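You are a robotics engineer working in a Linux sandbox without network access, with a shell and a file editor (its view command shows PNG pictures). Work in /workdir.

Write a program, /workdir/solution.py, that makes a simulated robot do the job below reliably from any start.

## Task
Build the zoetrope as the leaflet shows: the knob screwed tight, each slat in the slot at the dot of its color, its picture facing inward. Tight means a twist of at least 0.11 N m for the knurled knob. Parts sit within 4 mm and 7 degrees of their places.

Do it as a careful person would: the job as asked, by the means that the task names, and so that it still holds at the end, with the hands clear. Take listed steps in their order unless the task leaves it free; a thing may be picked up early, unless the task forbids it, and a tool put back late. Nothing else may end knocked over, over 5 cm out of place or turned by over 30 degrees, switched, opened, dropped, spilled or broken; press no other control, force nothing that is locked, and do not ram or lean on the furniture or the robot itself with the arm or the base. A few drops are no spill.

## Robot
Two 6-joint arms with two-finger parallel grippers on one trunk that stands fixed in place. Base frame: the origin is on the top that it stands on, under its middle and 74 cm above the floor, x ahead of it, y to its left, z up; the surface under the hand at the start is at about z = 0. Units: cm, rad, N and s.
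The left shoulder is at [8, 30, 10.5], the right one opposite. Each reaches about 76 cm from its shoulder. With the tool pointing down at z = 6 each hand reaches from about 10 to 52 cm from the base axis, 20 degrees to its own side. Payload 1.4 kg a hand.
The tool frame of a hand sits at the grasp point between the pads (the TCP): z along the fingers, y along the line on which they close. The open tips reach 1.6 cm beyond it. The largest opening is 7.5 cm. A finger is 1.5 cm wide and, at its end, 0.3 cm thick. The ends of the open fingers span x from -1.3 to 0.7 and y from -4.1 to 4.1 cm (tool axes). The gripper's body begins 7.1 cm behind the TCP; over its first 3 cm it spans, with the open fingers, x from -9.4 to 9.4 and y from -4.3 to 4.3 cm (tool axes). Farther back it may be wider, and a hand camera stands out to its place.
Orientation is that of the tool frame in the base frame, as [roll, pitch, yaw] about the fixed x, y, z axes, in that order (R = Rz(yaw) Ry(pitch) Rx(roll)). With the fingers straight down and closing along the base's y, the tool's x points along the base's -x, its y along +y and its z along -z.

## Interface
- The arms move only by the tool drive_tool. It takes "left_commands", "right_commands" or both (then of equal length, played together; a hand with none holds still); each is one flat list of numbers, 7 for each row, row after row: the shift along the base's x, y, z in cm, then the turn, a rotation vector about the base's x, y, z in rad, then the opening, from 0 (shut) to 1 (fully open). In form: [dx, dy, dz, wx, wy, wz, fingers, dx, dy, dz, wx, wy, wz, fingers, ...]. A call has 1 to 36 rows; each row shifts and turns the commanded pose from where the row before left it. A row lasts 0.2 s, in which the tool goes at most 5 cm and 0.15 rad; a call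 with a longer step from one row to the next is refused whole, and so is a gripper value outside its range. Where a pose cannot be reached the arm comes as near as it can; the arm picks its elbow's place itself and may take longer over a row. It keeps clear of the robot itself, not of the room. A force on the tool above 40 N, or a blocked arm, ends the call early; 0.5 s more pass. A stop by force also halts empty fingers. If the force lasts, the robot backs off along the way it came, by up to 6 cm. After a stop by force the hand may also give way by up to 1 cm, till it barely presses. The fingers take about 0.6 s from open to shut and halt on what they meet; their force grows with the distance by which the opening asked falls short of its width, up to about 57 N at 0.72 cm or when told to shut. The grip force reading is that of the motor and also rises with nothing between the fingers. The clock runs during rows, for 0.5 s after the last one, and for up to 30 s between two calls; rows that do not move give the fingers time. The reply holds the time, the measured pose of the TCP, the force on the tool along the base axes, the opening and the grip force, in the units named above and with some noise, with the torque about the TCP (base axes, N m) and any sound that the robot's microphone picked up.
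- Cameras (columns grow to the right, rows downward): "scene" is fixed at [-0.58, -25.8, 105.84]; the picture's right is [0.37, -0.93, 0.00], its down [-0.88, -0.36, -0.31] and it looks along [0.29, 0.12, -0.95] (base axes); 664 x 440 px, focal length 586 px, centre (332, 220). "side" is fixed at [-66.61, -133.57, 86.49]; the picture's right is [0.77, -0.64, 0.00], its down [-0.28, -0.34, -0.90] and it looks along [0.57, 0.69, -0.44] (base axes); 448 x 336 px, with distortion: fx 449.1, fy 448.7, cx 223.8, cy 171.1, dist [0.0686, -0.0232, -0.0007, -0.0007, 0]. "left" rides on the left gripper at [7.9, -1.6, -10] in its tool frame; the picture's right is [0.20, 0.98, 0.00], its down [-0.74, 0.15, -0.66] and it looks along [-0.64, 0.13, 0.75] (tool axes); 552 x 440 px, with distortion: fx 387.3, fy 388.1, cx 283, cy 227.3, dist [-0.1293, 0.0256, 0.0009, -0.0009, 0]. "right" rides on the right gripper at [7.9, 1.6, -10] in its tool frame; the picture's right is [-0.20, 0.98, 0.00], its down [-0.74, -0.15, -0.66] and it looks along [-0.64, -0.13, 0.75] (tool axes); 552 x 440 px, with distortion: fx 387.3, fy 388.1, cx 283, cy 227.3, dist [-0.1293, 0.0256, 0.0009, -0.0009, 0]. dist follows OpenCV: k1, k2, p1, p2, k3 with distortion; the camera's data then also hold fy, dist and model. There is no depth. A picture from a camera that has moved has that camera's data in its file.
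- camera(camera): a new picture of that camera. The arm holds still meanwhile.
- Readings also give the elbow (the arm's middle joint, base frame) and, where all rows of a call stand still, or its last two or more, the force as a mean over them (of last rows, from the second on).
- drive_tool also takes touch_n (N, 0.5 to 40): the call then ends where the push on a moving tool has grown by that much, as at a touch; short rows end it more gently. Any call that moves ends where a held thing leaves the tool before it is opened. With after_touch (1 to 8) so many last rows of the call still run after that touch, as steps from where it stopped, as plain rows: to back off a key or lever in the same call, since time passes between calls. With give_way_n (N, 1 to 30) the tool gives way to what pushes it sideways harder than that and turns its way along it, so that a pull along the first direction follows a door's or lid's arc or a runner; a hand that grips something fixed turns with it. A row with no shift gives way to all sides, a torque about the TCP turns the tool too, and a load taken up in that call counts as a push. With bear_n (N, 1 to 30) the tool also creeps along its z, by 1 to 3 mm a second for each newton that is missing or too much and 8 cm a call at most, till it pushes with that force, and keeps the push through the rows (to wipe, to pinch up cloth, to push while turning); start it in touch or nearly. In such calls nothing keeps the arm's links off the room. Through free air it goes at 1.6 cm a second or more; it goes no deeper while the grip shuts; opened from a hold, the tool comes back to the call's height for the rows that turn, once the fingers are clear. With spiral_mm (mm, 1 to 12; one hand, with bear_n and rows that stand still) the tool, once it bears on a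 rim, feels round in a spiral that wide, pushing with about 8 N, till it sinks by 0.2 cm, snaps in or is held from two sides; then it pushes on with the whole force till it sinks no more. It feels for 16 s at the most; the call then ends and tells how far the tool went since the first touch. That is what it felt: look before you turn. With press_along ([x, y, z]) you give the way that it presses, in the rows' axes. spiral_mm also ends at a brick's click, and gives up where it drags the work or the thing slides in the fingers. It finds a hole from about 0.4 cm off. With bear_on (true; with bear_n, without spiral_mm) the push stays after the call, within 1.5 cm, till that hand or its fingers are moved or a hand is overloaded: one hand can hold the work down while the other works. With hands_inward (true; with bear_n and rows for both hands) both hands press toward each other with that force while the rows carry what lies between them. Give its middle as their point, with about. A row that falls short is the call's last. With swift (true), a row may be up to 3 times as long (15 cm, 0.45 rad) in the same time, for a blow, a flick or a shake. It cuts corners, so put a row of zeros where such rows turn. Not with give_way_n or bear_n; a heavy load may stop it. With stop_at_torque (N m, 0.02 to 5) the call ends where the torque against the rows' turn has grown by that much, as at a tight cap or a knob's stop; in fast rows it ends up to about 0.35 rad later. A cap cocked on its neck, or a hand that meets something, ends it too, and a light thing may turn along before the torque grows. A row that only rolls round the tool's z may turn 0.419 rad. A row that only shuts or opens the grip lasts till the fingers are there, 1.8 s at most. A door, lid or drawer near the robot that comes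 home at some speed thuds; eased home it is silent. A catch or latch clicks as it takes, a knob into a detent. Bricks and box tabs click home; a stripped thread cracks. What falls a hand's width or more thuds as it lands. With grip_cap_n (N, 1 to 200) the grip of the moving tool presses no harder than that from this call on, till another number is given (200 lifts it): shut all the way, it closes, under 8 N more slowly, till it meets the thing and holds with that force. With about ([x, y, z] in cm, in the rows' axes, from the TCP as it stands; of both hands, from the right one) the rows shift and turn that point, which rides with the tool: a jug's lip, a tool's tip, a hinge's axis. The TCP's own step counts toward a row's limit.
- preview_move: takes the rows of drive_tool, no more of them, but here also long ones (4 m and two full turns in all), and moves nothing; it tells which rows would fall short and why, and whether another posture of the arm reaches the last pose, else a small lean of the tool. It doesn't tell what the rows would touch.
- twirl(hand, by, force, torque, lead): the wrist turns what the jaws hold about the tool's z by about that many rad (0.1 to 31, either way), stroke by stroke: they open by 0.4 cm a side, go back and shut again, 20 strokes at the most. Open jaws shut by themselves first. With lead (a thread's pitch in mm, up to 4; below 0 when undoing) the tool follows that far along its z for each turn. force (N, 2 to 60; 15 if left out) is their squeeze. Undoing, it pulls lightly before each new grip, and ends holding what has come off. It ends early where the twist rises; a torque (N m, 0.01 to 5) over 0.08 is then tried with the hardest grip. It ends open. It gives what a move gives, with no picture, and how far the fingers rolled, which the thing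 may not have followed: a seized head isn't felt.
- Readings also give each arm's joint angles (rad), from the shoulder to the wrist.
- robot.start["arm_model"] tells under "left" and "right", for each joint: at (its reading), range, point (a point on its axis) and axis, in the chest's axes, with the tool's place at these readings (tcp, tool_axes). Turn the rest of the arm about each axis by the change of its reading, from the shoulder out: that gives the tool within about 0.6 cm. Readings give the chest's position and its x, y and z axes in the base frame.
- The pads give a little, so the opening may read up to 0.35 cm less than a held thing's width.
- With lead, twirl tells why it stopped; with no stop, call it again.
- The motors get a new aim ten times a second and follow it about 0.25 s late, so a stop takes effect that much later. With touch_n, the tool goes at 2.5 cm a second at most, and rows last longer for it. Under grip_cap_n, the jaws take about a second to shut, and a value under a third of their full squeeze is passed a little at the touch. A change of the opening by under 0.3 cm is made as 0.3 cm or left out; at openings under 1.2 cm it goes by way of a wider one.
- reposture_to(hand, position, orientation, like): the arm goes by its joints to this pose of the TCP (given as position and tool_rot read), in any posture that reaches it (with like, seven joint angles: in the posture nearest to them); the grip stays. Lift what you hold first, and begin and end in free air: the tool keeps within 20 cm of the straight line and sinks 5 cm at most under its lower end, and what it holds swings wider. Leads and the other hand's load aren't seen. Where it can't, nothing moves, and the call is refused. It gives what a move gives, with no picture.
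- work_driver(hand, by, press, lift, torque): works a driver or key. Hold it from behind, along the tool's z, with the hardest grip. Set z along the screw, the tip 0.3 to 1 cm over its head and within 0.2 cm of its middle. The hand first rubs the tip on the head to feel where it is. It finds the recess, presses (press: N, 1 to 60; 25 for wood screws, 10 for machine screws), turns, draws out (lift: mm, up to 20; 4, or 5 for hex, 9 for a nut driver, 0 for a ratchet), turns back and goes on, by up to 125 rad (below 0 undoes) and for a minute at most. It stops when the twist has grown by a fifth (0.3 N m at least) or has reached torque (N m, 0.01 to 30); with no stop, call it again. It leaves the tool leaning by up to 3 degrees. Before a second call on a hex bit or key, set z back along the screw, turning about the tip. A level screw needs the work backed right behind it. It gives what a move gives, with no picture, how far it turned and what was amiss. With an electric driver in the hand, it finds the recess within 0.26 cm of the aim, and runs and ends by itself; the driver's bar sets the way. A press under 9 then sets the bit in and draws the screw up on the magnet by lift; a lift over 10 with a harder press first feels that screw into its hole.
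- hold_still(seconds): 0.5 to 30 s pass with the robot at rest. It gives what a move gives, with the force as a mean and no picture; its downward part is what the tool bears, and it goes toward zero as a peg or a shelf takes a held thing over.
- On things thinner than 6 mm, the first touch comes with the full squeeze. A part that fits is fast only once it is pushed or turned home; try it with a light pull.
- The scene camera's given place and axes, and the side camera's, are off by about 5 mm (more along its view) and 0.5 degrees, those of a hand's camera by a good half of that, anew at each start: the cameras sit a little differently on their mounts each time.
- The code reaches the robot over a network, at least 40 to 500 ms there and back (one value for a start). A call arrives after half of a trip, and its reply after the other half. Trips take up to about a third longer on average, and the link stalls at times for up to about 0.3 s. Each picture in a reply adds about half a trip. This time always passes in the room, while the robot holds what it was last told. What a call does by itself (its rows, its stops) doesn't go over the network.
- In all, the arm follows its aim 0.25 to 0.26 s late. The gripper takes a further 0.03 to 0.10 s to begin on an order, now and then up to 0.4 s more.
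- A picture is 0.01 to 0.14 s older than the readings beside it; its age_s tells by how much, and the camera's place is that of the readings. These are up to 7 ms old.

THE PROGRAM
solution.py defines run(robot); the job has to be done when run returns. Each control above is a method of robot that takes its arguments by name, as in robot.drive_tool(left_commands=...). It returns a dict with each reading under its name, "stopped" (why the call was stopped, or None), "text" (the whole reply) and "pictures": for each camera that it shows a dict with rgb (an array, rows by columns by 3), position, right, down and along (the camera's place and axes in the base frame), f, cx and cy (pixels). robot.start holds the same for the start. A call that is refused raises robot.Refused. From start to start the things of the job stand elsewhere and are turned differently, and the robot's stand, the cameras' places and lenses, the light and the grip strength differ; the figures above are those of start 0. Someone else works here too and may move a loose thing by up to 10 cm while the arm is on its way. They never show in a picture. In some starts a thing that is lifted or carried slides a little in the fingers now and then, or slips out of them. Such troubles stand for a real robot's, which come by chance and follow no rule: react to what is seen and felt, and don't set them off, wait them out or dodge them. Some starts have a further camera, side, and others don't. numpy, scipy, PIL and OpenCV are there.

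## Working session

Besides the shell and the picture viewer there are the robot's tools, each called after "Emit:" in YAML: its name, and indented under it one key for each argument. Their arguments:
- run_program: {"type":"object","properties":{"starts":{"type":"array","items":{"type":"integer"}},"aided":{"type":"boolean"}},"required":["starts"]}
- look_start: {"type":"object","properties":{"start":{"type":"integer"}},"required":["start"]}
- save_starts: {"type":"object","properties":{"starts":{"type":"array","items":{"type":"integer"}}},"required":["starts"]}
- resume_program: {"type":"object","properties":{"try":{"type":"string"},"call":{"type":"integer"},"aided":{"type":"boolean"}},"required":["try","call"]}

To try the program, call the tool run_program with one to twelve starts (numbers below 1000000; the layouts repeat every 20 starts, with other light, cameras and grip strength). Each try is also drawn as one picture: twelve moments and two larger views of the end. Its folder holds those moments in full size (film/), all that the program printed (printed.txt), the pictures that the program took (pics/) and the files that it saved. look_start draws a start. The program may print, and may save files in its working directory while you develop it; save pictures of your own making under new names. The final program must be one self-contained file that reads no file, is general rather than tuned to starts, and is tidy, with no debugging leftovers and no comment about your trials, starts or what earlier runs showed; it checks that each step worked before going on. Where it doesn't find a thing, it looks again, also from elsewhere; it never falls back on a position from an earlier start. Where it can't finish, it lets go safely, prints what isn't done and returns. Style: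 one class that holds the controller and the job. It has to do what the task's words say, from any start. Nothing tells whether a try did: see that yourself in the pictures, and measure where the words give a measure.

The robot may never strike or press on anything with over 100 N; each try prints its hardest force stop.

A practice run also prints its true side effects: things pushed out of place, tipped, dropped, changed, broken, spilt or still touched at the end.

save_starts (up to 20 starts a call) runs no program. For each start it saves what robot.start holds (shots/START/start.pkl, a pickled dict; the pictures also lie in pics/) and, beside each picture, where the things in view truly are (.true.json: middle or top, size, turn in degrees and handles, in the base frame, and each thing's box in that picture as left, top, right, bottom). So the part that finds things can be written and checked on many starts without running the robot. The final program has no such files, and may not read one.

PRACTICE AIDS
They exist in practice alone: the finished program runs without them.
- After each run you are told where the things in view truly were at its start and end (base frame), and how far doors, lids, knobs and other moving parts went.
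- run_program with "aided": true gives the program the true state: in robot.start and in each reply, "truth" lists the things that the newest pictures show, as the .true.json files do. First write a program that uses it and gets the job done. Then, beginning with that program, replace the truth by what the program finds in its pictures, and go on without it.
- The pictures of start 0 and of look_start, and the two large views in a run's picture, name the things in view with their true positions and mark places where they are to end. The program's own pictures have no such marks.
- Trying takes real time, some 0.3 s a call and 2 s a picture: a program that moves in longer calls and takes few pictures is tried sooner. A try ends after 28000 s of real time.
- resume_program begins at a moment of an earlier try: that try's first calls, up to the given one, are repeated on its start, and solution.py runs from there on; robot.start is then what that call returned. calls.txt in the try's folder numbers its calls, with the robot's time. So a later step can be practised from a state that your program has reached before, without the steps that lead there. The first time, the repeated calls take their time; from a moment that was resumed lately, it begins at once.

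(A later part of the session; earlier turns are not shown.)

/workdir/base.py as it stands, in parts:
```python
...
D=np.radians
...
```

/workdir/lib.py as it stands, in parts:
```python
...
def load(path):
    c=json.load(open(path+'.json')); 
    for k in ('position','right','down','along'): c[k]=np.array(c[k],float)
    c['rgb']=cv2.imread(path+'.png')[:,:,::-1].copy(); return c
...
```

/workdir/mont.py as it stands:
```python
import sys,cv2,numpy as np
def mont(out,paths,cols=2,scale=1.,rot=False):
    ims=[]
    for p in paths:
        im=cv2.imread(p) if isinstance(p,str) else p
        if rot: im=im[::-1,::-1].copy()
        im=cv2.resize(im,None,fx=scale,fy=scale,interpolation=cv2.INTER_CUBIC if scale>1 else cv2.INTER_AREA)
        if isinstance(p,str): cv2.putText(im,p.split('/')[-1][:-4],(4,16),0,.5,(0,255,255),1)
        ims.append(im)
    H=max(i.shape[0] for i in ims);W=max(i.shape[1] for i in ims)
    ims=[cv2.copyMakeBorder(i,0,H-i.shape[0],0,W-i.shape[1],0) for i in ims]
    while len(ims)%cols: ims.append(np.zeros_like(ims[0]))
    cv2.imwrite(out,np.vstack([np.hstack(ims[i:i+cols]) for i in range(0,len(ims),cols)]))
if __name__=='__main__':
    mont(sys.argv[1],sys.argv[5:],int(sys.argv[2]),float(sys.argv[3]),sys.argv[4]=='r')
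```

View /workdir/v/a.png

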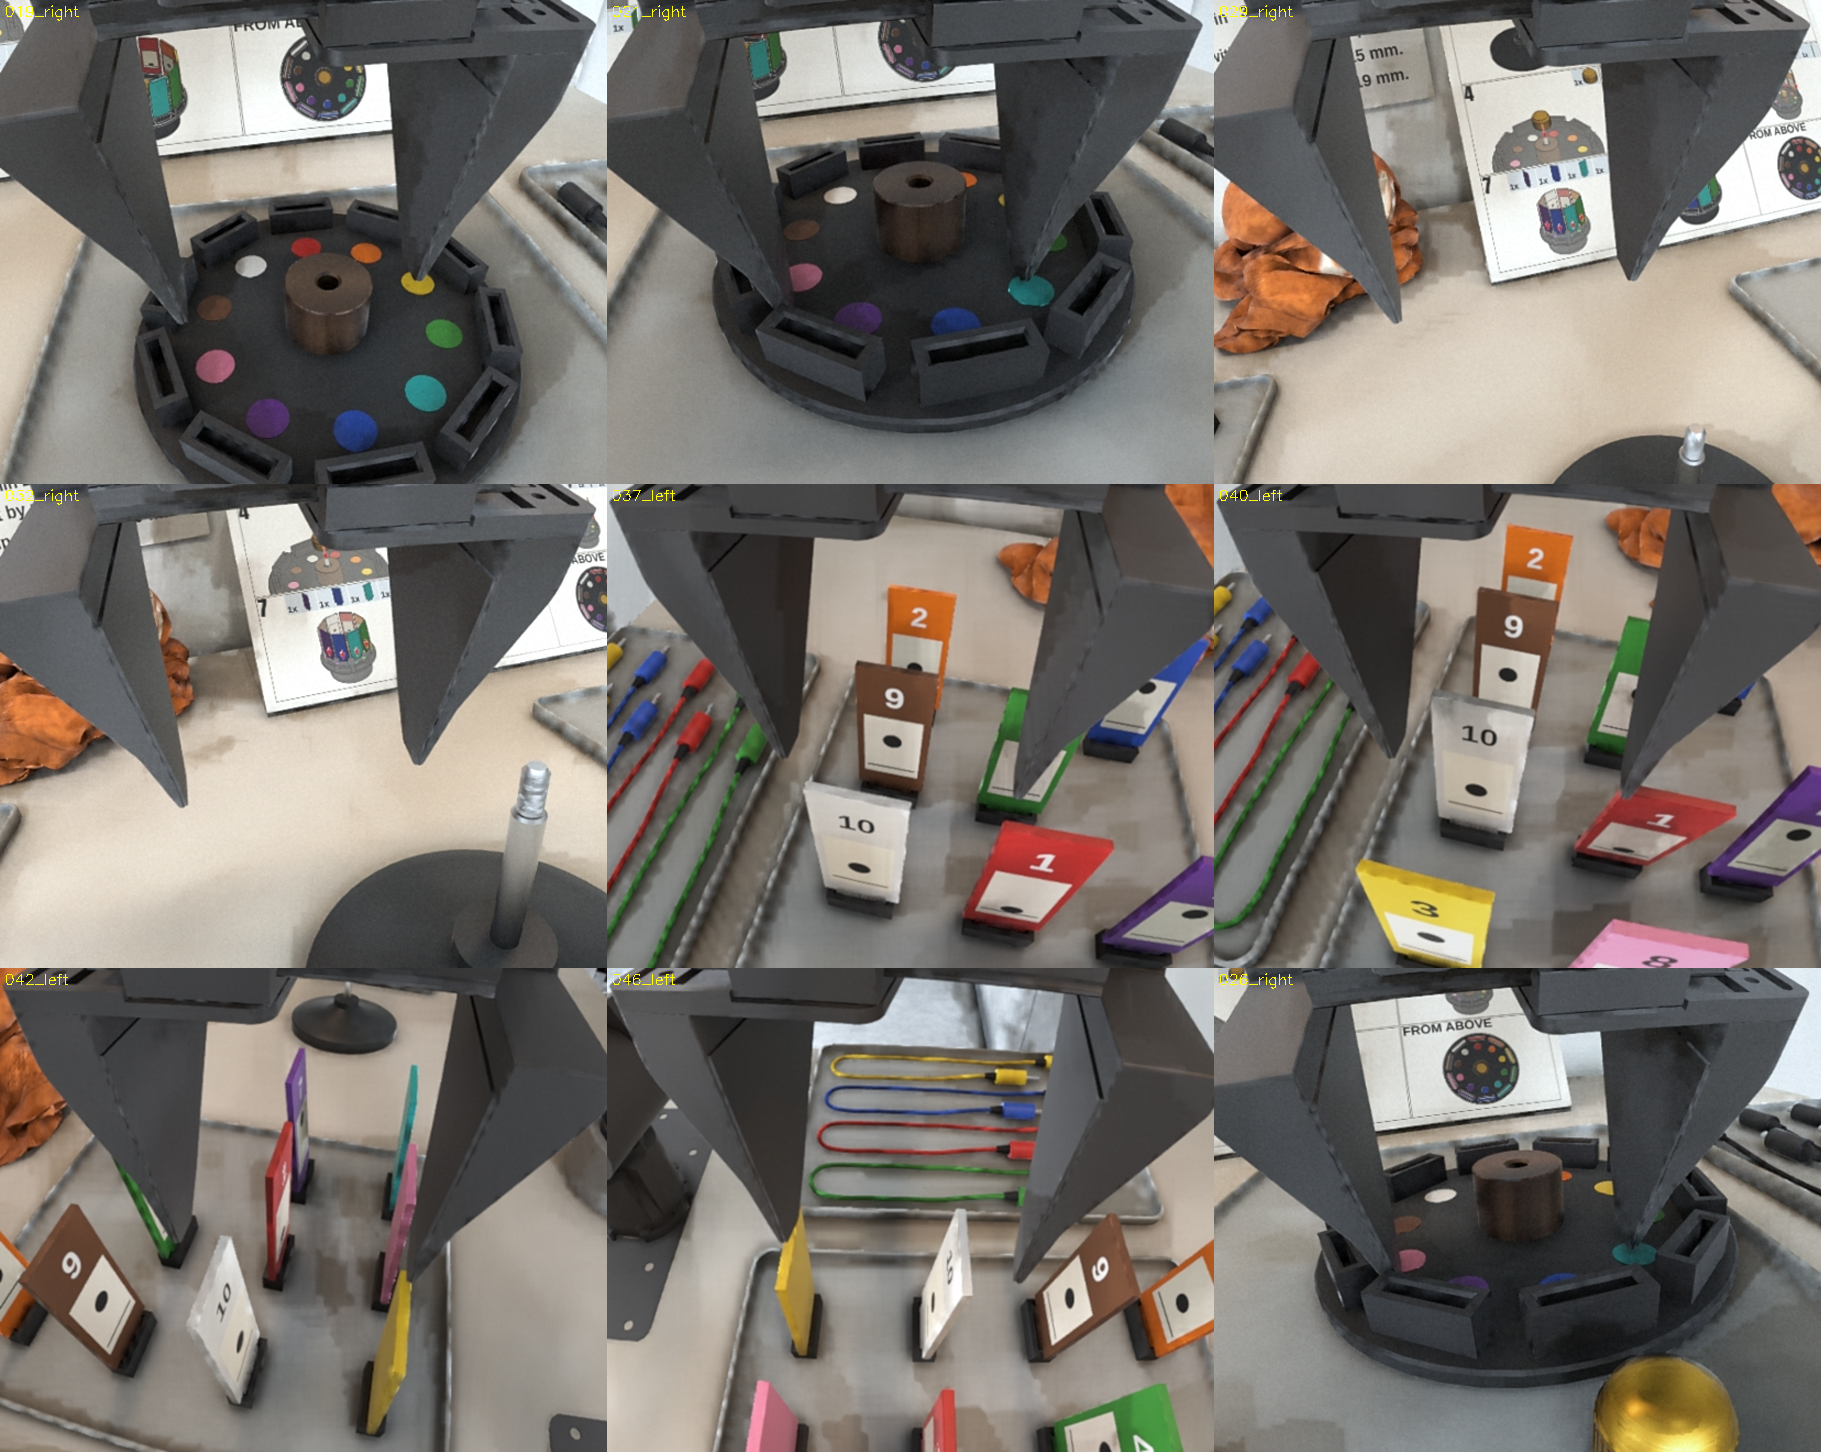

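```bash
cd /workdir; cat > kin.py <<'EOF'
import numpy as np
from scipy.spatial.transform import Rotation as Rot
DOWN=np.diag([-1.,1.,-1.]); D=np.radians
def rv(v): return Rot.from_rotvec(v).as_matrix()
def rz(a): return rv([0,0,a])
def ry(a): return rv([0,a,0])
def rx(a): return rv([a,0,0])
def lg(R): return Rot.from_matrix(R).as_rotvec()
def att(head,lean): return rz(D(head))@ry(-D(lean))@DOWN
class Kin:
    def __init__(s,start,h):
        m=start['arm_model'][h]; k=[i for i,a in enumerate(m['axis']) if np.linalg.norm(a)>.5]; s.k=k
        c=np.array(start['chest position'])
        s.q0=np.array(m['at'])[k]; s.lim=np.array(m['range'])[k]; s.pt=np.array(m['point'])[k]+c
        s.ax=np.array(m['axis'])[k]; s.ax/=np.linalg.norm(s.ax,axis=1,keepdims=True)
        s.p0=np.array(m['tcp'])+c; s.R0=Rot.from_matrix(np.array(m['tool_axes']).T).as_matrix()
    def fk(s,q):
        R=np.eye(3);t=np.zeros(3);A=[];P=[]
        Rs=Rot.from_rotvec(s.ax*(q-s.q0)[:,None]).as_matrix()
        for a,p,Ri in zip(s.ax,s.pt,Rs):
            A.append(R@a);P.append(R@p+t); t=t+R@(p-Ri@p); R=R@Ri
        p=R@s.p0+t; A=np.array(A);P=np.array(P)
        return p,R@s.R0,np.vstack([np.cross(A,p-P).T,A.T]),P
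    def ik(s,p,R,q=None):
        if q is None:
            q=s.q0.copy(); q[0]=s.q0[0]+s.ax[0][2]*np.arctan2(p[1]-s.pt[0][1],p[0]-s.pt[0][0])
        W=np.array([1,1,1,20,20,20.])
        for i in range(60):
            pp,RR,J,_=s.fk(q); e=np.r_[p-pp,lg(R@RR.T)]*W
            if np.linalg.norm(e)<.005: break
            J=J*W[:,None]; d=np.linalg.solve(J.T@J+.5*np.eye(6),J.T@e); q=q+d*min(1,.4/np.abs(d).max()); q[2]=max(q[2],.14)
        if np.linalg.norm(e)>.05: return q,-1.
        return q,min((q-s.lim[:,0]).min(),(s.lim[:,1]-q).min())
EOF
python3 -c "
from kin import *
import pickle
st=pickle.load(open('shots/0/start.pkl','rb')); K={h:Kin(st,h) for h in('left','right')}
log=pickle.load(open('runs/002_start0/log.pkl','rb'))
E=[]
for tag,r,_ in log:
    if tag=='go':
        for h in K:
            p,R,_,_=K[h].fk(np.array(r[h+'_joint angles'])[K[h].k]); E.append(np.r_[p-r[h+'_position'],np.degrees(lg(R@Rot.from_euler('xyz',r[h+'_tool_rot']).as_matrix().T))])
print(np.abs(E).max(0).round(2))
print([ (k,v) for k,v in log[2][1].items() if k!='text'])
k=K['left']
for z in (2,5,9,12,14,16.5,19,22,26,30):
    out=[]
    for lean in (0,5,10,15,20,25,30,40,50,60):
        ok=[r for r in np.arange(8,76,1.) if k.ik(np.array([6+r,30,z]),att(0,lean))[1]>.03]
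        out.append(f'{lean}:{min(ok):.0f}-{max(ok):.0f}' if ok else f'{lean}:-')
    print(z,' '.join(out))
"

```

```text
[0.04 0.04 0.07 0.1  0.13 0.17]
[('stopped', None), ('taken', '')]
2 0:8-46 5:8-48 10:8-51 15:8-53 20:8-55 25:8-57 30:8-59 40:11-64 50:15-68 60:27-71
5 0:8-44 5:8-47 10:8-49 15:8-52 20:8-54 25:8-56 30:8-58 40:9-63 50:14-67 60:18-71
9 0:8-41 5:8-44 10:8-47 15:8-50 20:8-52 25:8-54 30:8-57 40:8-61 50:12-66 60:17-70
12 0:8-38 5:8-42 10:8-45 15:8-48 20:8-51 25:8-53 30:8-55 40:8-60 50:9-65 60:15-69
14 0:10-35 5:9-39 10:8-43 15:8-46 20:8-49 25:8-52 30:8-54 40:8-59 50:8-64 60:13-68
16.5 0:17-28 5:13-35 10:11-40 15:10-44 20:9-47 25:8-50 30:8-52 40:8-58 50:8-62 60:10-67
19 0:- 5:22-26 10:16-35 15:13-41 20:11-45 25:10-48 30:8-51 40:8-56 50:8-61 60:8-66
22 0:- 5:- 10:- 15:19-34 20:15-40 25:13-45 30:11-48 40:8-54 50:8-59 60:8-64
26 0:- 5:- 10:- 15:- 20:- 25:20-38 30:16-43 40:11-50 50:8-56 60:8-61
30 0:- 5:- 10:- 15:- 20:- 25:- 30:27-32 40:15-45 50:10-52 60:8-58
```

```bash
cd /workdir; cat > base.py <<'EOF'
import cv2, pickle, time
np.set_printoptions(precision=2,suppress=True,linewidth=200)
class B:
    def __init__(s,robot):
        s.r=robot; s.st=robot.start; s.log=[]; s.H=('left','right')
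        s.open={h:min(1,s.st[h+'_opening']/7.5) for h in s.H}
        s.cmd={h:s.pose(h) for h in s.H}
        s.K={h:Kin(robot.start,h) for h in s.H} if 'arm_model' in robot.start else None
        s.truth={}; s.tr(robot.start); s.quiet=False
    def tr(s,r):
        t=r.get('truth')
        if t:
            if isinstance(t,dict): t=t.get('things',t)
            for x in t: s.truth[x['name']]=x
    def T(s,n): return np.array(s.truth[n]['centre'])
    def pose(s,h): return np.array(s.st[h+'_position'],float),Rot.from_euler('xyz',s.st[h+'_tool_rot']).as_matrix()
    def rec(s,tag,r):
        s.tr(r)
        if 't' in r: s.st=r
        s.log.append((tag,{k:v for k,v in r.items() if k!='pictures'},{c:{k:v for k,v in p.items() if k!='rgb'} for c,p in r.get('pictures',{}).items()}))
    def extra(s,r): return [l for l in r['text'].split('\n') if not l.startswith(('t:','left_','right_','chest','left joints allow','right joints allow','truth'))]
    def rel(s,h,d,w=(0,0,0),o=None,v=3.,wv=.12,hold=0,n=None,**kw):
        if o is not None: s.open[h]=o
        d=np.array(d,float);w=np.array(w,float)
        n=n or int(max(1,np.ceil(np.linalg.norm(d)/v),np.ceil(np.linalg.norm(w)/wv)))
        rows=[*(d/n),*(w/n),s.open[h]]*n+[0,0,0,0,0,0,s.open[h]]*hold
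        r=s.r.drive_tool(**{h+'_commands':[float(x) for x in rows]},**kw); s.rec('go',r)
        p,R=s.cmd[h]; s.cmd[h]=(p+d,rv(w)@R); pm,Rm=s.pose(h)
        if not s.quiet: print(len(s.log),h[0],'t',r['t'],'p',pm,'e',pm-s.cmd[h][0],np.degrees(lg(Rm@s.cmd[h][1].T)).round(1),'F',r[h+'_wrist_force'],r[h+'_torque'],'o',r[h+'_opening'],r[h+'_gripper_force'],s.extra(r))
        if r['stopped'] or 'out of reach' in r['text']: s.cmd[h]=(pm,Rm)
        return r
    def go(s,h,p,R=None,fix=0,**kw):
        p0,R0=s.cmd[h]; p=np.array(p,float); R=R0 if R is None else R
        if s.K and s.K[h].ik(p,R)[1]<0.01: print('UNREACHABLE',h,p,s.K[h].ik(p,R))
        r=s.rel(h,p-p0,lg(R@R0.T),**kw)
        for i in range(fix):
            pm,Rm=s.pose(h); r=s.rel(h,p-pm,lg(R@Rm.T))
        return r
    def cam(s,c):
        r=s.r.camera(camera=c); s.rec('cam',r); print(len(s.log),'pic',c); return r['pictures'][c]
    def save(s): pickle.dump(s.log,open('log.pkl','wb'))
EOF
cat kin.py base.py > solution.py; cat >> solution.py <<'EOF'
def run(robot):
    b=B(robot); print(type(robot.start['truth']))
    f=b.T('zoetrope foot'); d=b.T('slotted disc'); be=b.T('brass bearing'); k=b.T('knurled knob')
    R='right'; L='left'
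    b.go(L,[36,28,20],att(0,20))
    b.go(R,[d[0]+2,d[1],13],att(0,10)); b.cam(R)
    b.go(R,[d[0]+2,d[1],8],att(0,0)); b.cam(R)
    # fine steps
    for ax in range(3):
        for sg in (1,-1):
            for i in range(7):
                e=np.zeros(3);e[ax]=.08*sg; b.rel(R,e)
    b.go(R,[d[0]-4,d[1],7],att(0,30)); b.cam(R)
    b.go(R,[d[0],d[1]+2,8],att(50,10)); b.cam(R)
    b.go(R,[d[0],d[1]-2,8],att(-70,10)); b.cam(R)
    b.go(R,[be[0],be[1],8],att(-30,0))
    b.go(R,[be[0],be[1],4.2],att(-30,0)); b.cam(R)
    b.go(R,[k[0],k[1],5],att(-30,0)); b.cam(R)
    b.go(R,[k[0],k[1],14],att(-30,0))
    b.go(R,[f[0],f[1],13],att(30,0)); b.cam(R)
    b.go(R,[f[0],f[1],7],att(30,0)); b.cam(R)
    b.go(R,[f[0],f[1],5],att(30,30)); b.cam(R)
    b.go(R,[f[0],f[1],7],att(30,0),fix=1)
    b.rel(R,[0,0,0],o=0,hold=4); b.cam(R)
    b.rel(R,[0,0,1.5],v=.5,hold=4); b.cam('scene'); print(b.truth['zoetrope foot'])
    b.rel(R,[-2,9,0],v=1.5,hold=2)
    b.rel(R,[0,0,-1.5],v=.5,hold=2)
    b.rel(R,[0,0,0],o=1,hold=4); b.cam(R); print(b.truth['zoetrope foot'])
    b.rel(R,[0,0,7])
    b.go(R,[28,-18,16],att(60,40))
    t=b.T('teal slat')
    b.go(L,[t[0],t[1]+2,20],att(-90,25)); b.cam(L)
    b.go(L,[t[0],t[1],14],att(-90,25),o=.35,fix=1); b.cam(L)
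    b.go(L,[t[0],t[1],10],att(-90,25),fix=1); b.cam(L)
    b.rel(L,[0,0,0],o=0,hold=4); b.cam(L)
    b.rel(L,[0,0,3],v=.5); b.cam(L); print(b.truth['teal slat'])
    b.go(L,[t[0],t[1],20]); b.cam(L); print(b.truth['teal slat'])
    b.go(L,[28,0,21],att(-30,25)); b.cam(L); b.cam(R);print(b.truth['teal slat'])
    b.go(R,[27,-8,15],att(60,50)); b.cam(R)
    b.cam('scene')
    b.save()
EOF
```

```text
(no output)
```

Emit:
run_program:
  starts: [0]
  aided: true

```text
start 0: the program ran to its end; ended at 89 s after 97 calls; force stops 0; side effects: zo slat4 is still touched; picture: runs/003_start0/film.png
truly, at the start (base frame, cm): zoetrope foot middle [26.3, -18.4, 4.6], turned -7.0 degrees; brass bearing middle [20.0, -38.1, 1.1], turned 88.0 degrees; slotted disc middle [33.3, -43.6, 1.9], turned -92.0 degrees; red slat middle [26.4, 14.5, 5.4], turned -90.0 degrees; orange slat middle [39.6, 21.5, 5.4], turned -90.0 degrees; yellow slat middle [19.8, 21.5, 5.4], turned -90.0 degrees; green slat middle [33.0, 14.5, 5.4], turned -90.0 degrees; teal slat middle [19.8, 7.5, 5.4], turned -90.0 degrees; blue slat middle [39.6, 7.5, 5.4], turned -90.0 degrees; purple slat middle [26.4, 7.5, 5.4], turned -90.0 degrees; pink slat middle [19.8, 14.5, 5.4], turned -90.0 degrees; brown slat middle [33.0, 21.5, 5.4], turned -90.0 degrees; white slat middle [26.4, 21.5, 5.4], turned -90.0 degrees; knurled knob middle [19.6, -48.1, 1.5], turned 88.0 degrees; green audio plug middle [39.1, 33.4, 1.1], turned 90.0 degrees; green audio plug middle [34.1, 31.0, 1.1], turned 90.0 degrees
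truly, at the end (base frame, cm): zoetrope foot middle [24.5, -8.4, 4.6], turned -7.0 degrees; brass bearing middle [20.0, -38.1, 1.1], turned 88.0 degrees; slotted disc middle [29.7, -41.7, 1.9], turned -91.0 degrees; red slat middle [26.4, 14.5, 5.4], turned -90.0 degrees; orange slat middle [39.6, 21.5, 5.4], turned -90.0 degrees; yellow slat middle [19.8, 21.5, 5.4], turned -90.0 degrees; green slat middle [33.0, 14.5, 5.4], turned -90.0 degrees; teal slat middle [27.2, -0.1, 16.4], turned -31.0 degrees; blue slat middle [39.6, 7.5, 5.4], turned -90.0 degrees; purple slat middle [26.4, 7.5, 5.4], turned -90.0 degrees; pink slat middle [19.8, 14.5, 5.4], turned -90.0 degrees; brown slat middle [33.0, 21.5, 5.4], turned -90.0 degrees; white slat middle [26.4, 21.5, 5.4], turned -90.0 degrees; knurled knob middle [19.6, -48.1, 1.5], turned 88.0 degrees; slat tray middle [29.5, 14.5, 0.9], turned -90.0 degrees; orange crew t-shirt middle [58.8, 1.7, 4.4], its own corners (two of the hem, then the upper outer ends) [[68.2, 2.5, 0.4], [57.8, -0.1, 0.2], [66.9, 14.6, 1.2], [65.7, -4.2, 0.1]], the middle of its top edge [47.8, 4.9, 0.4], 12% lying open
8.93  7.84] e [ 0.36  0.5  -0.53] [ 0.6 -0.9 -0.1] F [-0.8, -1.8, -13.4] [0.02, 0.07, 0.0] o 0.75 57.5 []
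73 r t 66.8 p [24.66 -8.89  7.03] e [0.41 0.54 0.16] [ 0.9 -1.2 -0.1] F [3.8, 2.9, 7.7] [0.01, 0.18, 0.02] o 0.75 57.2 []
74 r t 69.0 p [24.38 -9.21  6.86] e [ 0.13  0.22 -0.01] [ 0.3 -0.4 -0.2] F [0.6, 0.3, 0.4] [0.04, -0.05, 0.01] o 7.5 0.0 []
75 pic right
{'name': 'zoetrope foot', 'centre': [24.5, -8.4, 4.6], 'size': [12.0, 12.0, 9.2], 'yaw': -7.0, 'tilt': 0, 'foot_top_z': [0.0, 9.2]}
76 r t 70.3 p [24.17 -9.38 13.84] e [-0.08  0.05 -0.03] [ 0. -0. -0.] F [0.3, -0.9, -0.1] [0.0, 0.0, -0.02] o 7.5 0.1 []
77 r t 72.4 p [ 27.9  -17.97  15.97] e [-0.1   0.03 -0.03] [ 0.   0.2 -0.6] F [1.0, 1.1, 0.9] [-0.06, 0.0, -0.05] o 7.5 0.0 []
78 l t 75.8 p [19.8   9.57 19.87] e [ 0.    0.07 -0.13] [-0.1  0.1  0.4] F [-0.2, 0.6, 0.1] [0.03, 0.03, -0.01] o 7.5 0.0 []
79 pic left
80 l t 77.1 p [19.73  7.54 14.21] e [-0.07  0.04  0.21] [-0.2  0.2 -0.3] F [0.8, 0.1, 1.5] [0.01, 0.02, 0.0] o 2.63 0.1 []
81 l t 77.9 p [19.79  7.47 13.9 ] e [-0.08  0.01  0.11] [-0.2  0.  -0.3] F [1.0, -0.2, 0.2] [0.0, 0.02, 0.02] o 2.63 0.1 []
82 pic left
83 l t 79.1 p [19.59  7.54 10.04] e [-0.21  0.04  0.04] [ 0.1 -0.1  0.1] F [0.9, -1.7, 1.8] [0.01, 0.03, 0.0] o 2.63 0.1 []
84 l t 79.9 p [19.94  7.47  9.94] e [-0.07  0.01 -0.02] [0.1 0.2 0.2] F [-0.3, -0.7, 0.1] [-0.01, -0.03, 0.0] o 2.63 0.1 []
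85 pic left
86 l t 81.8 p [19.99  7.46  9.95] e [-0.02  0.   -0.01] [ 0.1 -0.1  0.3] F [0.4, 0.4, 0.1] [0.02, -0.02, 0.01] o 0.3 57.1 []
87 pic left
88 l t 83.6 p [20.07  7.46 12.98] e [0.06 0.   0.02] [ 0.1 -0.1  0.3] F [-1.4, 0.5, -2.0] [0.01, -0.02, -0.04] o 0.3 56.7 []
89 pic left
{'name': 'teal slat', 'centre': [19.5, 7.5, 8.4], 'size': [3.8, 0.4, 10.0], 'yaw': -90.0, 'tilt': 1, 'foot_top_z': [3.4, 13.4]}
90 l t 84.9 p [19.88  7.53 19.87] e [ 0.08  0.03 -0.13] [-0.  -0.1  0.2] F [-0.8, 0.7, -1.4] [-0.02, -0.02, -0.02] o 0.3 56.9 []
91 pic left
{'name': 'teal slat', 'centre': [19.3, 7.5, 15.3], 'size': [3.8, 0.4, 10.0], 'yaw': -90.0, 'tilt': 1, 'foot_top_z': [10.3, 20.3]}
92 l t 87.4 p [28.    0.01 21.01] e [0.   0.01 0.01] [-0.1  0.1 -0.3] F [-0.9, 1.3, -1.1] [-0.02, 0.0, 0.0] o 0.3 57.2 []
93 pic left
94 pic right
{'name': 'teal slat', 'centre': [27.2, -0.1, 16.4], 'size': [3.8, 0.4, 10.0], 'yaw': -31.0, 'tilt': 3, 'foot_top_z': [11.3, 21.5]}
95 r t 89.0 p [26.98 -7.94 14.94] e [-0.02  0.06 -0.06] [0.1 0.2 0.2] F [0.3, -1.1, 1.2] [-0.01, 0.01, 0.05] o 7.5 0.1 []
96 pic right
97 pic scene
```

```bash
cd /workdir; d=$(ls -d runs/* | tail -1); cat $d/printed.txt | cut -c1-260
```

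```text
<class 'list'>
1 l t 1.2 p [36.13 28.16 19.97] e [ 0.13  0.16 -0.03] [ 0.1  0.  -0.3] F [1.5, 0.4, 2.0] [-0.03, 0.0, -0.08] o 7.5 0.1 []
2 r t 2.8 p [ 35.38 -43.77  12.98] e [ 0.08 -0.17 -0.02] [-0.2  0.2 -0.4] F [1.1, 0.9, 0.0] [-0.03, -0.02, -0.04] o 7.5 0.0 []
3 pic right
4 r t 3.8 p [ 35.4  -43.68   8.  ] e [ 0.1  -0.08  0.  ] [ 0.1 -0.3  0.1] F [1.6, -1.1, 0.4] [-0.03, -0.01, 0.01] o 7.5 0.1 []
5 pic right
6 r t 4.7 p [ 35.47 -43.59   7.93] e [ 0.09  0.01 -0.07] [ 0.1 -0.3  0.1] F [-0.6, -1.0, 0.0] [0.02, 0.03, 0.01] o 7.5 0.0 []
7 r t 5.5 p [ 35.49 -43.6    7.98] e [ 0.03  0.   -0.02] [ 0.1 -0.3  0.1] F [0.7, -1.2, 1.1] [0.02, 0.0, 0.05] o 7.5 0.1 []
8 r t 6.3 p [ 35.6  -43.57   7.98] e [ 0.06  0.03 -0.02] [ 0.1 -0.4 -0. ] F [-1.6, 0.9, 0.3] [0.01, -0.03, -0.01] o 7.5 0.0 []
9 r t 7.1 p [ 35.61 -43.57   7.98] e [-0.01  0.03 -0.02] [ 0.1 -0.4  0.1] F [-0.7, 0.4, 0.1] [0.04, -0.03, -0.01] o 7.5 0.0 []
10 r t 7.8 p [ 35.73 -43.52   8.01] e [0.03 0.08 0.01] [ 0.1 -0.5 -0. ] F [-1.0, 1.4, -0.2] [0.02, -0.04, -0.01] o 7.5 0.0 []
11 r t 8.6 p [ 35.78 -43.55   8.03] e [0.   0.05 0.03] [ 0.1 -0.4  0.1] F [-2.5, 1.5, -0.5] [0.01, -0.09, 0.03] o 7.5 0.0 []
12 r t 9.4 p [ 35.88 -43.59   8.01] e [0.02 0.01 0.01] [ 0.1 -0.5  0.1] F [-1.3, 0.5, -0.1] [0.01, -0.02, 0.01] o 7.5 0.2 []
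13 r t 10.2 p [ 35.88 -43.58   8.01] e [0.1  0.02 0.01] [ 0.1 -0.5  0.1] F [-1.1, 0.2, -1.2] [0.01, 0.02, 0.04] o 7.5 0.0 []
14 r t 10.9 p [ 35.8  -43.61   7.98] e [ 0.1  -0.01 -0.02] [ 0.1 -0.4 -0. ] F [-0.2, 0.0, -0.8] [-0.03, 0.02, -0.02] o 7.5 0.1 []
15 r t 11.7 p [ 35.66 -43.58   7.96] e [ 0.04  0.02 -0.04] [ 0.1 -0.2 -0.1] F [1.7, -0.9, -0.3] [0.01, 0.02, -0.01] o 7.5 0.1 []
16 r t 12.5 p [ 35.65 -43.58   7.96] e [ 0.11  0.02 -0.04] [ 0.2 -0.2 -0.1] F [1.1, 0.1, -0.4] [0.03, 0.05, 0.0] o 7.5 0.0 []
17 r t 13.3 p [ 35.56 -43.56   7.93] e [ 0.1   0.04 -0.07] [ 0.2 -0.2 -0.1] F [1.6, -0.5, -0.3] [0.0, 0.03, 0.03] o 7.5 0.1 []
18 r t 14.1 p [ 35.51 -43.54   7.99] e [ 0.13  0.06 -0.01] [ 0.1 -0.2 -0.1] F [1.6, 0.0, 0.6] [0.04, 0.01, 0.0] o 7.5 0.1 []
19 r t 14.8 p [ 35.34 -43.54   7.97] e [ 0.04  0.06 -0.03] [ 0.2 -0.1 -0.2] F [1.1, -0.1, -0.2] [0.0, 0.01, 0.0] o 7.5 0.1 []
20 r t 15.6 p [ 35.3  -43.47   7.91] e [ 0.    0.05 -0.09] [ 0.2 -0.1 -0.1] F [0.7, -0.6, -0.7] [-0.01, 0.04, 0.0] o 7.5 0.0 []
21 r t 16.4 p [ 35.32 -43.4    7.96] e [ 0.02  0.04 -0.04] [ 0.1 -0.2 -0. ] F [0.4, -0.6, 0.1] [0.02, -0.03, -0.01] o 7.5 0.1 []
22 r t 17.2 p [ 35.31 -43.33   8.  ] e [0.01 0.03 0.  ] [ 0.1 -0.3 -0. ] F [0.5, -0.8, -0.6] [-0.01, 0.0, 0.04] o 7.5 0.0 []
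23 r t 17.9 p [ 35.31 -43.33   8.  ] e [ 0.01 -0.05  0.  ] [ 0.1 -0.3 -0. ] F [0.7, 0.2, 0.0] [-0.02, -0.03, 0.0] o 7.5 0.0 []
24 r t 18.7 p [ 35.27 -43.18   8.05] e [-0.03  0.02  0.05] [ 0.2 -0.2 -0. ] F [0.1, -1.5, 0.0] [0.05, 0.0, 0.02] o 7.5 0.0 []
25 r t 19.5 p [ 35.28 -43.16   8.01] e [-0.02 -0.04  0.01] [ 0.2 -0.2  0.1] F [0.2, -1.0, -0.4] [0.04, 0.02, -0.01] o 7.5 0.0 []
26 r t 20.3 p [ 35.31 -42.92   8.  ] e [0.01 0.12 0.  ] [ 0.2 -0.2  0. ] F [-1.2, 0.7, -1.4] [-0.02, -0.05, 0.03] o 7.5 0.1 []
27 r t 21.1 p [ 35.29 -43.04   7.99] e [-0.01  0.08 -0.01] [ 0.2 -0.2 -0.1] F [1.3, -0.2, 1.1] [0.0, 0.02, 0.01] o 7.5 0.0 []
28 r t 21.8 p [ 35.34 -43.14   8.  ] e [0.04 0.06 0.  ] [ 0.1 -0.3 -0.2] F [-1.1, 0.4, -1.1] [0.02, -0.05, 0.0] o 7.5 0.1 []
29 r t 22.6 p [ 35.33 -43.16   8.01] e [0.03 0.12 0.01] [ 0.1 -0.3 -0.2] F [-0.6, 0.3, 0.2] [0.03, -0.04, 0.01] o 7.5 0.0 []
30 r t 23.4 p [ 35.31 -43.25   8.01] e [0.01 0.11 0.01] [ 0.1 -0.3 -0.2] F [-0.9, 0.5, -0.7] [-0.01, 0.01, -0.03] o 7.5 0.0 []
31 r t 24.2 p [ 35.44 -43.35   8.01] e [0.14 0.09 0.01] [ 0.1 -0.3 -0.2] F [-1.8, 1.4, 0.6] [0.03, -0.03, -0.01] o 7.5 0.0 []
32 r t 24.9 p [ 35.37 -43.44   7.99] e [ 0.07  0.08 -0.01] [ 0.1 -0.4 -0.3] F [-0.8, 0.1, 0.2] [0.05, 0.0, -0.01] o 7.5 0.0 []
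33 r t 25.7 p [ 35.36 -43.49   7.99] e [ 0.06  0.11 -0.01] [ 0.1 -0.4 -0.3] F [0.4, 0.8, -0.5] [-0.01, -0.02, -0.01] o 7.5 0.1 []
34 r t 26.6 p [ 35.35 -43.53   8.06] e [ 0.05  0.07 -0.02] [ 0.1 -0.3 -0.3] F [-1.5, 0.8, -1.0] [0.02, 0.01, 0.03] o 7.5 0.1 []
35 r t 27.4 p [ 35.36 -43.53   8.06] e [ 0.06  0.07 -0.1 ] [ 0.1 -0.4 -0.3] F [-1.1, -0.1, -0.3] [0.0, 0.0, -0.03] o 7.5 0.1 []
36 r t 28.1 p [ 35.4  -43.54   8.16] e [ 0.1   0.06 -0.08] [ 0.1 -0.4 -0.2] F [-0.1, 0.3, -0.2] [-0.01, -0.04, -0.04] o 7.5 0.1 []
37 r t 28.9 p [ 35.39 -43.52   8.25] e [ 0.09  0.08 -0.07] [ 0.1 -0.3 -0.2] F [-1.6, 0.4, -0.9] [0.0, 0.0, -0.02] o 7.5 0.0 []
38 r t 29.7 p [ 35.42 -43.53   8.37] e [ 0.12  0.07 -0.03] [ 0.1 -0.4 -0.2] F [-1.0, 1.2, 0.0] [0.02, -0.01, 0.0] o 7.5 0.0 []
39 r t 30.5 p [ 35.35 -43.51   8.48] e [0.05 0.09 0.  ] [ 0.1 -0.3 -0.2] F [-0.7, 1.1, -0.9] [-0.02, 0.02, -0.01] o 7.5 0.2 []
40 r t 31.2 p [ 35.35 -43.5    8.52] e [ 0.05  0.1  -0.04] [ 0.1 -0.4 -0.2] F [1.8, -0.5, -0.4] [-0.05, -0.03, -0.01] o 7.5 0.0 []
41 r t 32.0 p [ 35.32 -43.49   8.49] e [0.02 0.11 0.01] [ 0.1 -0.3 -0.2] F [1.5, -0.4, 0.8] [0.02, -0.01, -0.03] o 7.5 0.0 []
42 r t 32.8 p [ 35.25 -43.47   8.36] e [-0.05  0.13 -0.04] [ 0.2 -0.1 -0.2] F [1.4, -0.6, 0.1] [0.01, 0.0, 0.01] o 7.5 0.2 []
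43 r t 33.6 p [ 35.26 -43.47   8.35] e [-0.04  0.13  0.03] [ 0.2 -0.1 -0.2] F [0.1, -0.1, -0.5] [-0.02, -0.02, 0.0] o 7.5 0.1 []
44 r t 34.4 p [ 35.27 -43.48   8.28] e [-0.03  0.12  0.04] [ 0.1 -0.2 -0.2] F [0.8, 0.1, 0.9] [0.03, -0.02, 0.0] o 7.5 0.2 []
45 r t 35.1 p [ 35.18 -43.43   8.14] e [-0.12  0.17 -0.02] [ 0.2 -0.1 -0.2] F [0.9, -0.8, -0.3] [-0.01, 0.01, -0.04] o 7.5 0.1 []
46 r t 35.9 p [ 35.22 -43.4    8.13] e [-0.08  0.2   0.05] [ 0.2 -0.1 -0.1] F [0.0, 0.9, -0.7] [0.02, 0.03, -0.04] o 7.5 0.1 []
47 r t 36.7 p [ 35.28 -43.52   8.07] e [-0.02  0.08  0.07] [ 0.1 -0.2 -0.2] F [-0.3, 0.9, 1.1] [-0.02, 0.05, 0.0] o 7.5 0.1 []
48 r t 38.3 p [ 29.32 -43.57   6.92] e [ 0.02  0.03 -0.08] [-0.2  0.1 -0.2] F [1.0, -0.6, 0.5] [-0.03, -0.02, -0.01] o 7.5 0.1 []
49 pic right
50 r t 40.6 p [ 33.25 -41.53   8.06] e [-0.05  0.07  0.06] [ 0.3 -0.1 -0.5] F [-1.1, 0.4, 0.2] [0.01, -0.03, -0.03] o 7.5 0.0 []
51 pic right
52 r t 44.8 p [ 33.41 -45.48   8.04] e [0.11 0.12 0.04] [ 0.2 -0.3  0.2] F [0.4, 0.3, 0.0] [0.02, 0.0, 0.0] o 7.5 0.0 []
53 pic right
54 r t 46.7 p [ 20.12 -38.09   8.06] e [0.12 0.01 0.06] [-0.2 -0.2 -0.5] F [1.4, 0.4, -0.3] [-0.06, -0.01, -0.02] o 7.5 0.1 []
55 r t 47.7 p [ 19.9  -38.06   4.41] e [-0.1   0.04  0.21] [-0.2 -0.2 -0.4] F [0.3, 0.9, 0.6] [-0.04, 0.04, 0.0] o 7.5 0.2 []
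56 pic right
57 r t 49.2 p [ 19.34 -48.     5.  ] e [-0.26  0.1   0.  ] [-0.3  0.2 -0.5] F [-0.9, 1.3, -0.4] [0.02, 0.03, -0.02] o 7.5 0.1 []
58 pic right
59 r t 50.5 p [ 19.58 -48.2   13.93] e [-0.02 -0.1  -0.07] [-0.3  0.1 -0.5] F [-1.4, 1.2, -1.1] [-0.04, 0.0, -0.01] o 7.5 0.0 []
60 r t 53.2 p [ 26.24 -18.44  12.91] e [-0.06 -0.04 -0.09] [ 0.2  0.  -0.3] F [-2.5, 0.0, -1.5] [0.04, -0.05, 0.03] o 7.5 0.1 []
61 pic right
62 r t 54.3 p [ 26.46 -18.29   7.06] e [0.16 0.11 0.06] [ 0.3 -0.1 -0.5] F [-0.3, 1.0, 1.2] [0.0, 0.02, -0.02] o 7.5 0.0 []
63 pic right
64 r t 56.0 p [ 26.32 -18.27   4.96] e [ 0.02  0.13 -0.04] [ 0.3  0.2 -0.1] F [1.1, 1.1, 0.1] [-0.01, 0.05, 0.02] o 7.5 0.1 []
65 pic right
66 r t 57.7 p [ 26.35 -18.37   7.13] e [0.05 0.03 0.13] [-0.2 -0.3 -0. ] F [-1.3, -0.8, -0.3] [0.0, -0.02, 0.02] o 7.5 0.0 []
67 r t 58.5 p [ 26.26 -18.37   6.93] e [0.01 0.06 0.06] [-0.2 -0.2 -0.1] F [-0.2, -0.9, 0.4] [-0.02, -0.02, 0.03] o 7.5 0.1 []
68 r t 60.6 p [ 26.34 -18.53   6.97] e [ 0.09 -0.1   0.1 ] [-0.6 -0.4  0.1] F [1.4, -2.7, 2.3] [0.6, 0.3, -0.05] o 0.78 57.3 []
69 pic right
70 r t 62.7 p [ 26.77 -18.09   7.85] e [ 0.52  0.34 -0.52] [ 0.2 -1.1 -0.1] F [-0.8, 0.7, -14.7] [-0.04, 0.03, 0.01] o 0.75 57.5 []
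71 pic scene
{'name': 'zoetrope foot', 'centre': [26.8, -17.8, 5.4], 'size': [12.0, 12.0, 9.2], 'yaw': -7.0, 'tilt': 1, 'foot_top_z': [0.7, 10.2]}
72 r t 65.2 p [24.61 -8.93  7.84] e [ 0.36  0.5  -0.53] [ 0.6 -0.9 -0.1] F [-0.8, -1.8, -13.4] [0.02, 0.07, 0.0] o 0.75 57.5 []
73 r t 66.8 p [24.66 -8.89  7.03] e [0.41 0.54 0.16] [ 0.9 -1.2 -0.1] F [3.8, 2.9, 7.7] [0.01, 0.18, 0.02] o 0.75 57.2 []
74 r t 69.0 p [24.38 -9.21  6.86] e [ 0.13  0.22 -0.01] [ 0.3 -0.4 -0.2] F [0.6, 0.3, 0.4] [0.04, -0.05, 0.01] o 7.5 0.0 []
75 pic right
{'name': 'zoetrope foot', 'centre': [24.5, -8.4, 4.6], 'size': [12.0, 12.0, 9.2], 'yaw': -7.0, 'tilt': 0, 'foot_top_z': [0.0, 9.2]}
76 r t 70.3 p [24.17 -9.38 13.84] e [-0.08  0.05 -0.03] [ 0. -0. -0.] F [0.3, -0.9, -0.1] [0.0, 0.0, -0.02] o 7.5 0.1 []
77 r t 72.4 p [ 27.9  -17.97  15.97] e [-0.1   0.03 -0.03] [ 0.   0.2 -0.6] F [1.0, 1.1, 0.9] [-0.06, 0.0, -0.05] o 7.5 0.0 []
78 l t 75.8 p [19.8   9.57 19.87] e [ 0.    0.07 -0.13] [-0.1  0.1  0.4] F [-0.2, 0.6, 0.1] [0.03, 0.03, -0.01] o 7.5 0.0 []
79 pic left
80 l t 77.1 p [19.73  7.54 14.21] e [-0.07  0.04  0.21] [-0.2  0.2 -0.3] F [0.8, 0.1, 1.5] [0.01, 0.02, 0.0] o 2.63 0.1 []
81 l t 77.9 p [19.79  7.47 13.9 ] e [-0.08  0.01  0.11] [-0.2  0.  -0.3] F [1.0, -0.2, 0.2] [0.0, 0.02, 0.02] o 2.63 0.1 []
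82 pic left
83 l t 79.1 p [19.59  7.54 10.04] e [-0.21  0.04  0.04] [ 0.1 -0.1  0.1] F [0.9, -1.7, 1.8] [0.01, 0.03, 0.0] o 2.63 0.1 []
84 l t 79.9 p [19.94  7.47  9.94] e [-0.07  0.01 -0.02] [0.1 0.2 0.2] F [-0.3, -0.7, 0.1] [-0.01, -0.03, 0.0] o 2.63 0.1 []
85 pic left
86 l t 81.8 p [19.99  7.46  9.95] e [-0.02  0.   -0.01] [ 0.1 -0.1  0.3] F [0.4, 0.4, 0.1] [0.02, -0.02, 0.01] o 0.3 57.1 []
87 pic left
88 l t 83.6 p [20.07  7.46 12.98] e [0.06 0.   0.02] [ 0.1 -0.1  0.3] F [-1.4, 0.5, -2.0] [0.01, -0.02, -0.04] o 0.3 56.7 []
89 pic left
{'name': 'teal slat', 'centre': [19.5, 7.5, 8.4], 'size': [3.8, 0.4, 10.0], 'yaw': -90.0, 'tilt': 1, 'foot_top_z': [3.4, 13.4]}
90 l t 84.9 p [19.88  7.53 19.87] e [ 0.08  0.03 -0.13] [-0.  -0.1  0.2] F [-0.8, 0.7, -1.4] [-0.02, -0.02, -0.02] o 0.3 56.9 []
91 pic left
{'name': 'teal slat', 'centre': [19.3, 7.5, 15.3], 'size': [3.8, 0.4, 10.0], 'yaw': -90.0, 'tilt': 1, 'foot_top_z': [10.3, 20.3]}
92 l t 87.4 p [28.    0.01 21.01] e [0.   0.01 0.01] [-0.1  0.1 -0.3] F [-0.9, 1.3, -1.1] [-0.02, 0.0, 0.0] o 0.3 57.2 []
93 pic left
94 pic right
{'name': 'teal slat', 'centre': [27.2, -0.1, 16.4], 'size': [3.8, 0.4, 10.0], 'yaw': -31.0, 'tilt': 3, 'foot_top_z': [11.3, 21.5]}
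95 r t 89.0 p [26.98 -7.94 14.94] e [-0.02  0.06 -0.06] [0.1 0.2 0.2] F [0.3, -1.1, 1.2] [-0.01, 0.01, 0.05] o 7.5 0.1 []
96 pic right
97 pic scene
```

```bash
cd /workdir; ls runs/003_start0/pics/*.png | xargs -n1 basename | tr '\n' ' '; cat runs/003_start0/calls.txt | grep camera | tr '\n' ';'
```

```text
000_left.png 000_right.png 000_scene.png 000_side.png 003_right.png 005_right.png 056_right.png 058_right.png 061_right.png 064_right.png 066_right.png 070_right.png 072_right.png 075_right.png 079_right.png 082_scene.png 087_right.png 092_left.png 095_left.png 098_left.png 101_left.png 103_left.png 105_left.png 108_left.png 109_right.png 111_right.png 112_scene.png 3 2.8 s camera;5 3.9 s camera;49 38.3 s camera;51 40.6 s camera;53 44.9 s camera;56 47.8 s camera;58 49.2 s camera;61 53.3 s camera;63 54.4 s camera;65 56.1 s camera;69 60.7 s camera;71 62.8 s camera;75 69.0 s camera;79 75.9 s camera;82 78.0 s camera;85 79.9 s camera;87 81.8 s camera;89 83.7 s camera;91 85.0 s camera;93 87.5 s camera;94 87.6 s camera;96 89.1 s camera;97 89.2 s camera;
```

```bash
cd /workdir; P=runs/003_start0/pics; python3 mont.py v/a.png 3 1.1 r $P/005_right.png $P/058_right.png $P/064_right.png $P/066_right.png $P/070_right.png $P/072_right.png $P/075_right.png $P/079_right.png $P/087_right.png;  python3 mont.py v/b.png 3 1.1 r $P/092_left.png $P/095_left.png $P/098_left.png $P/101_left.png $P/103_left.png $P/105_left.png $P/108_left.png $P/109_right.png $P/111_right.png
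```

```text
(no output)
```

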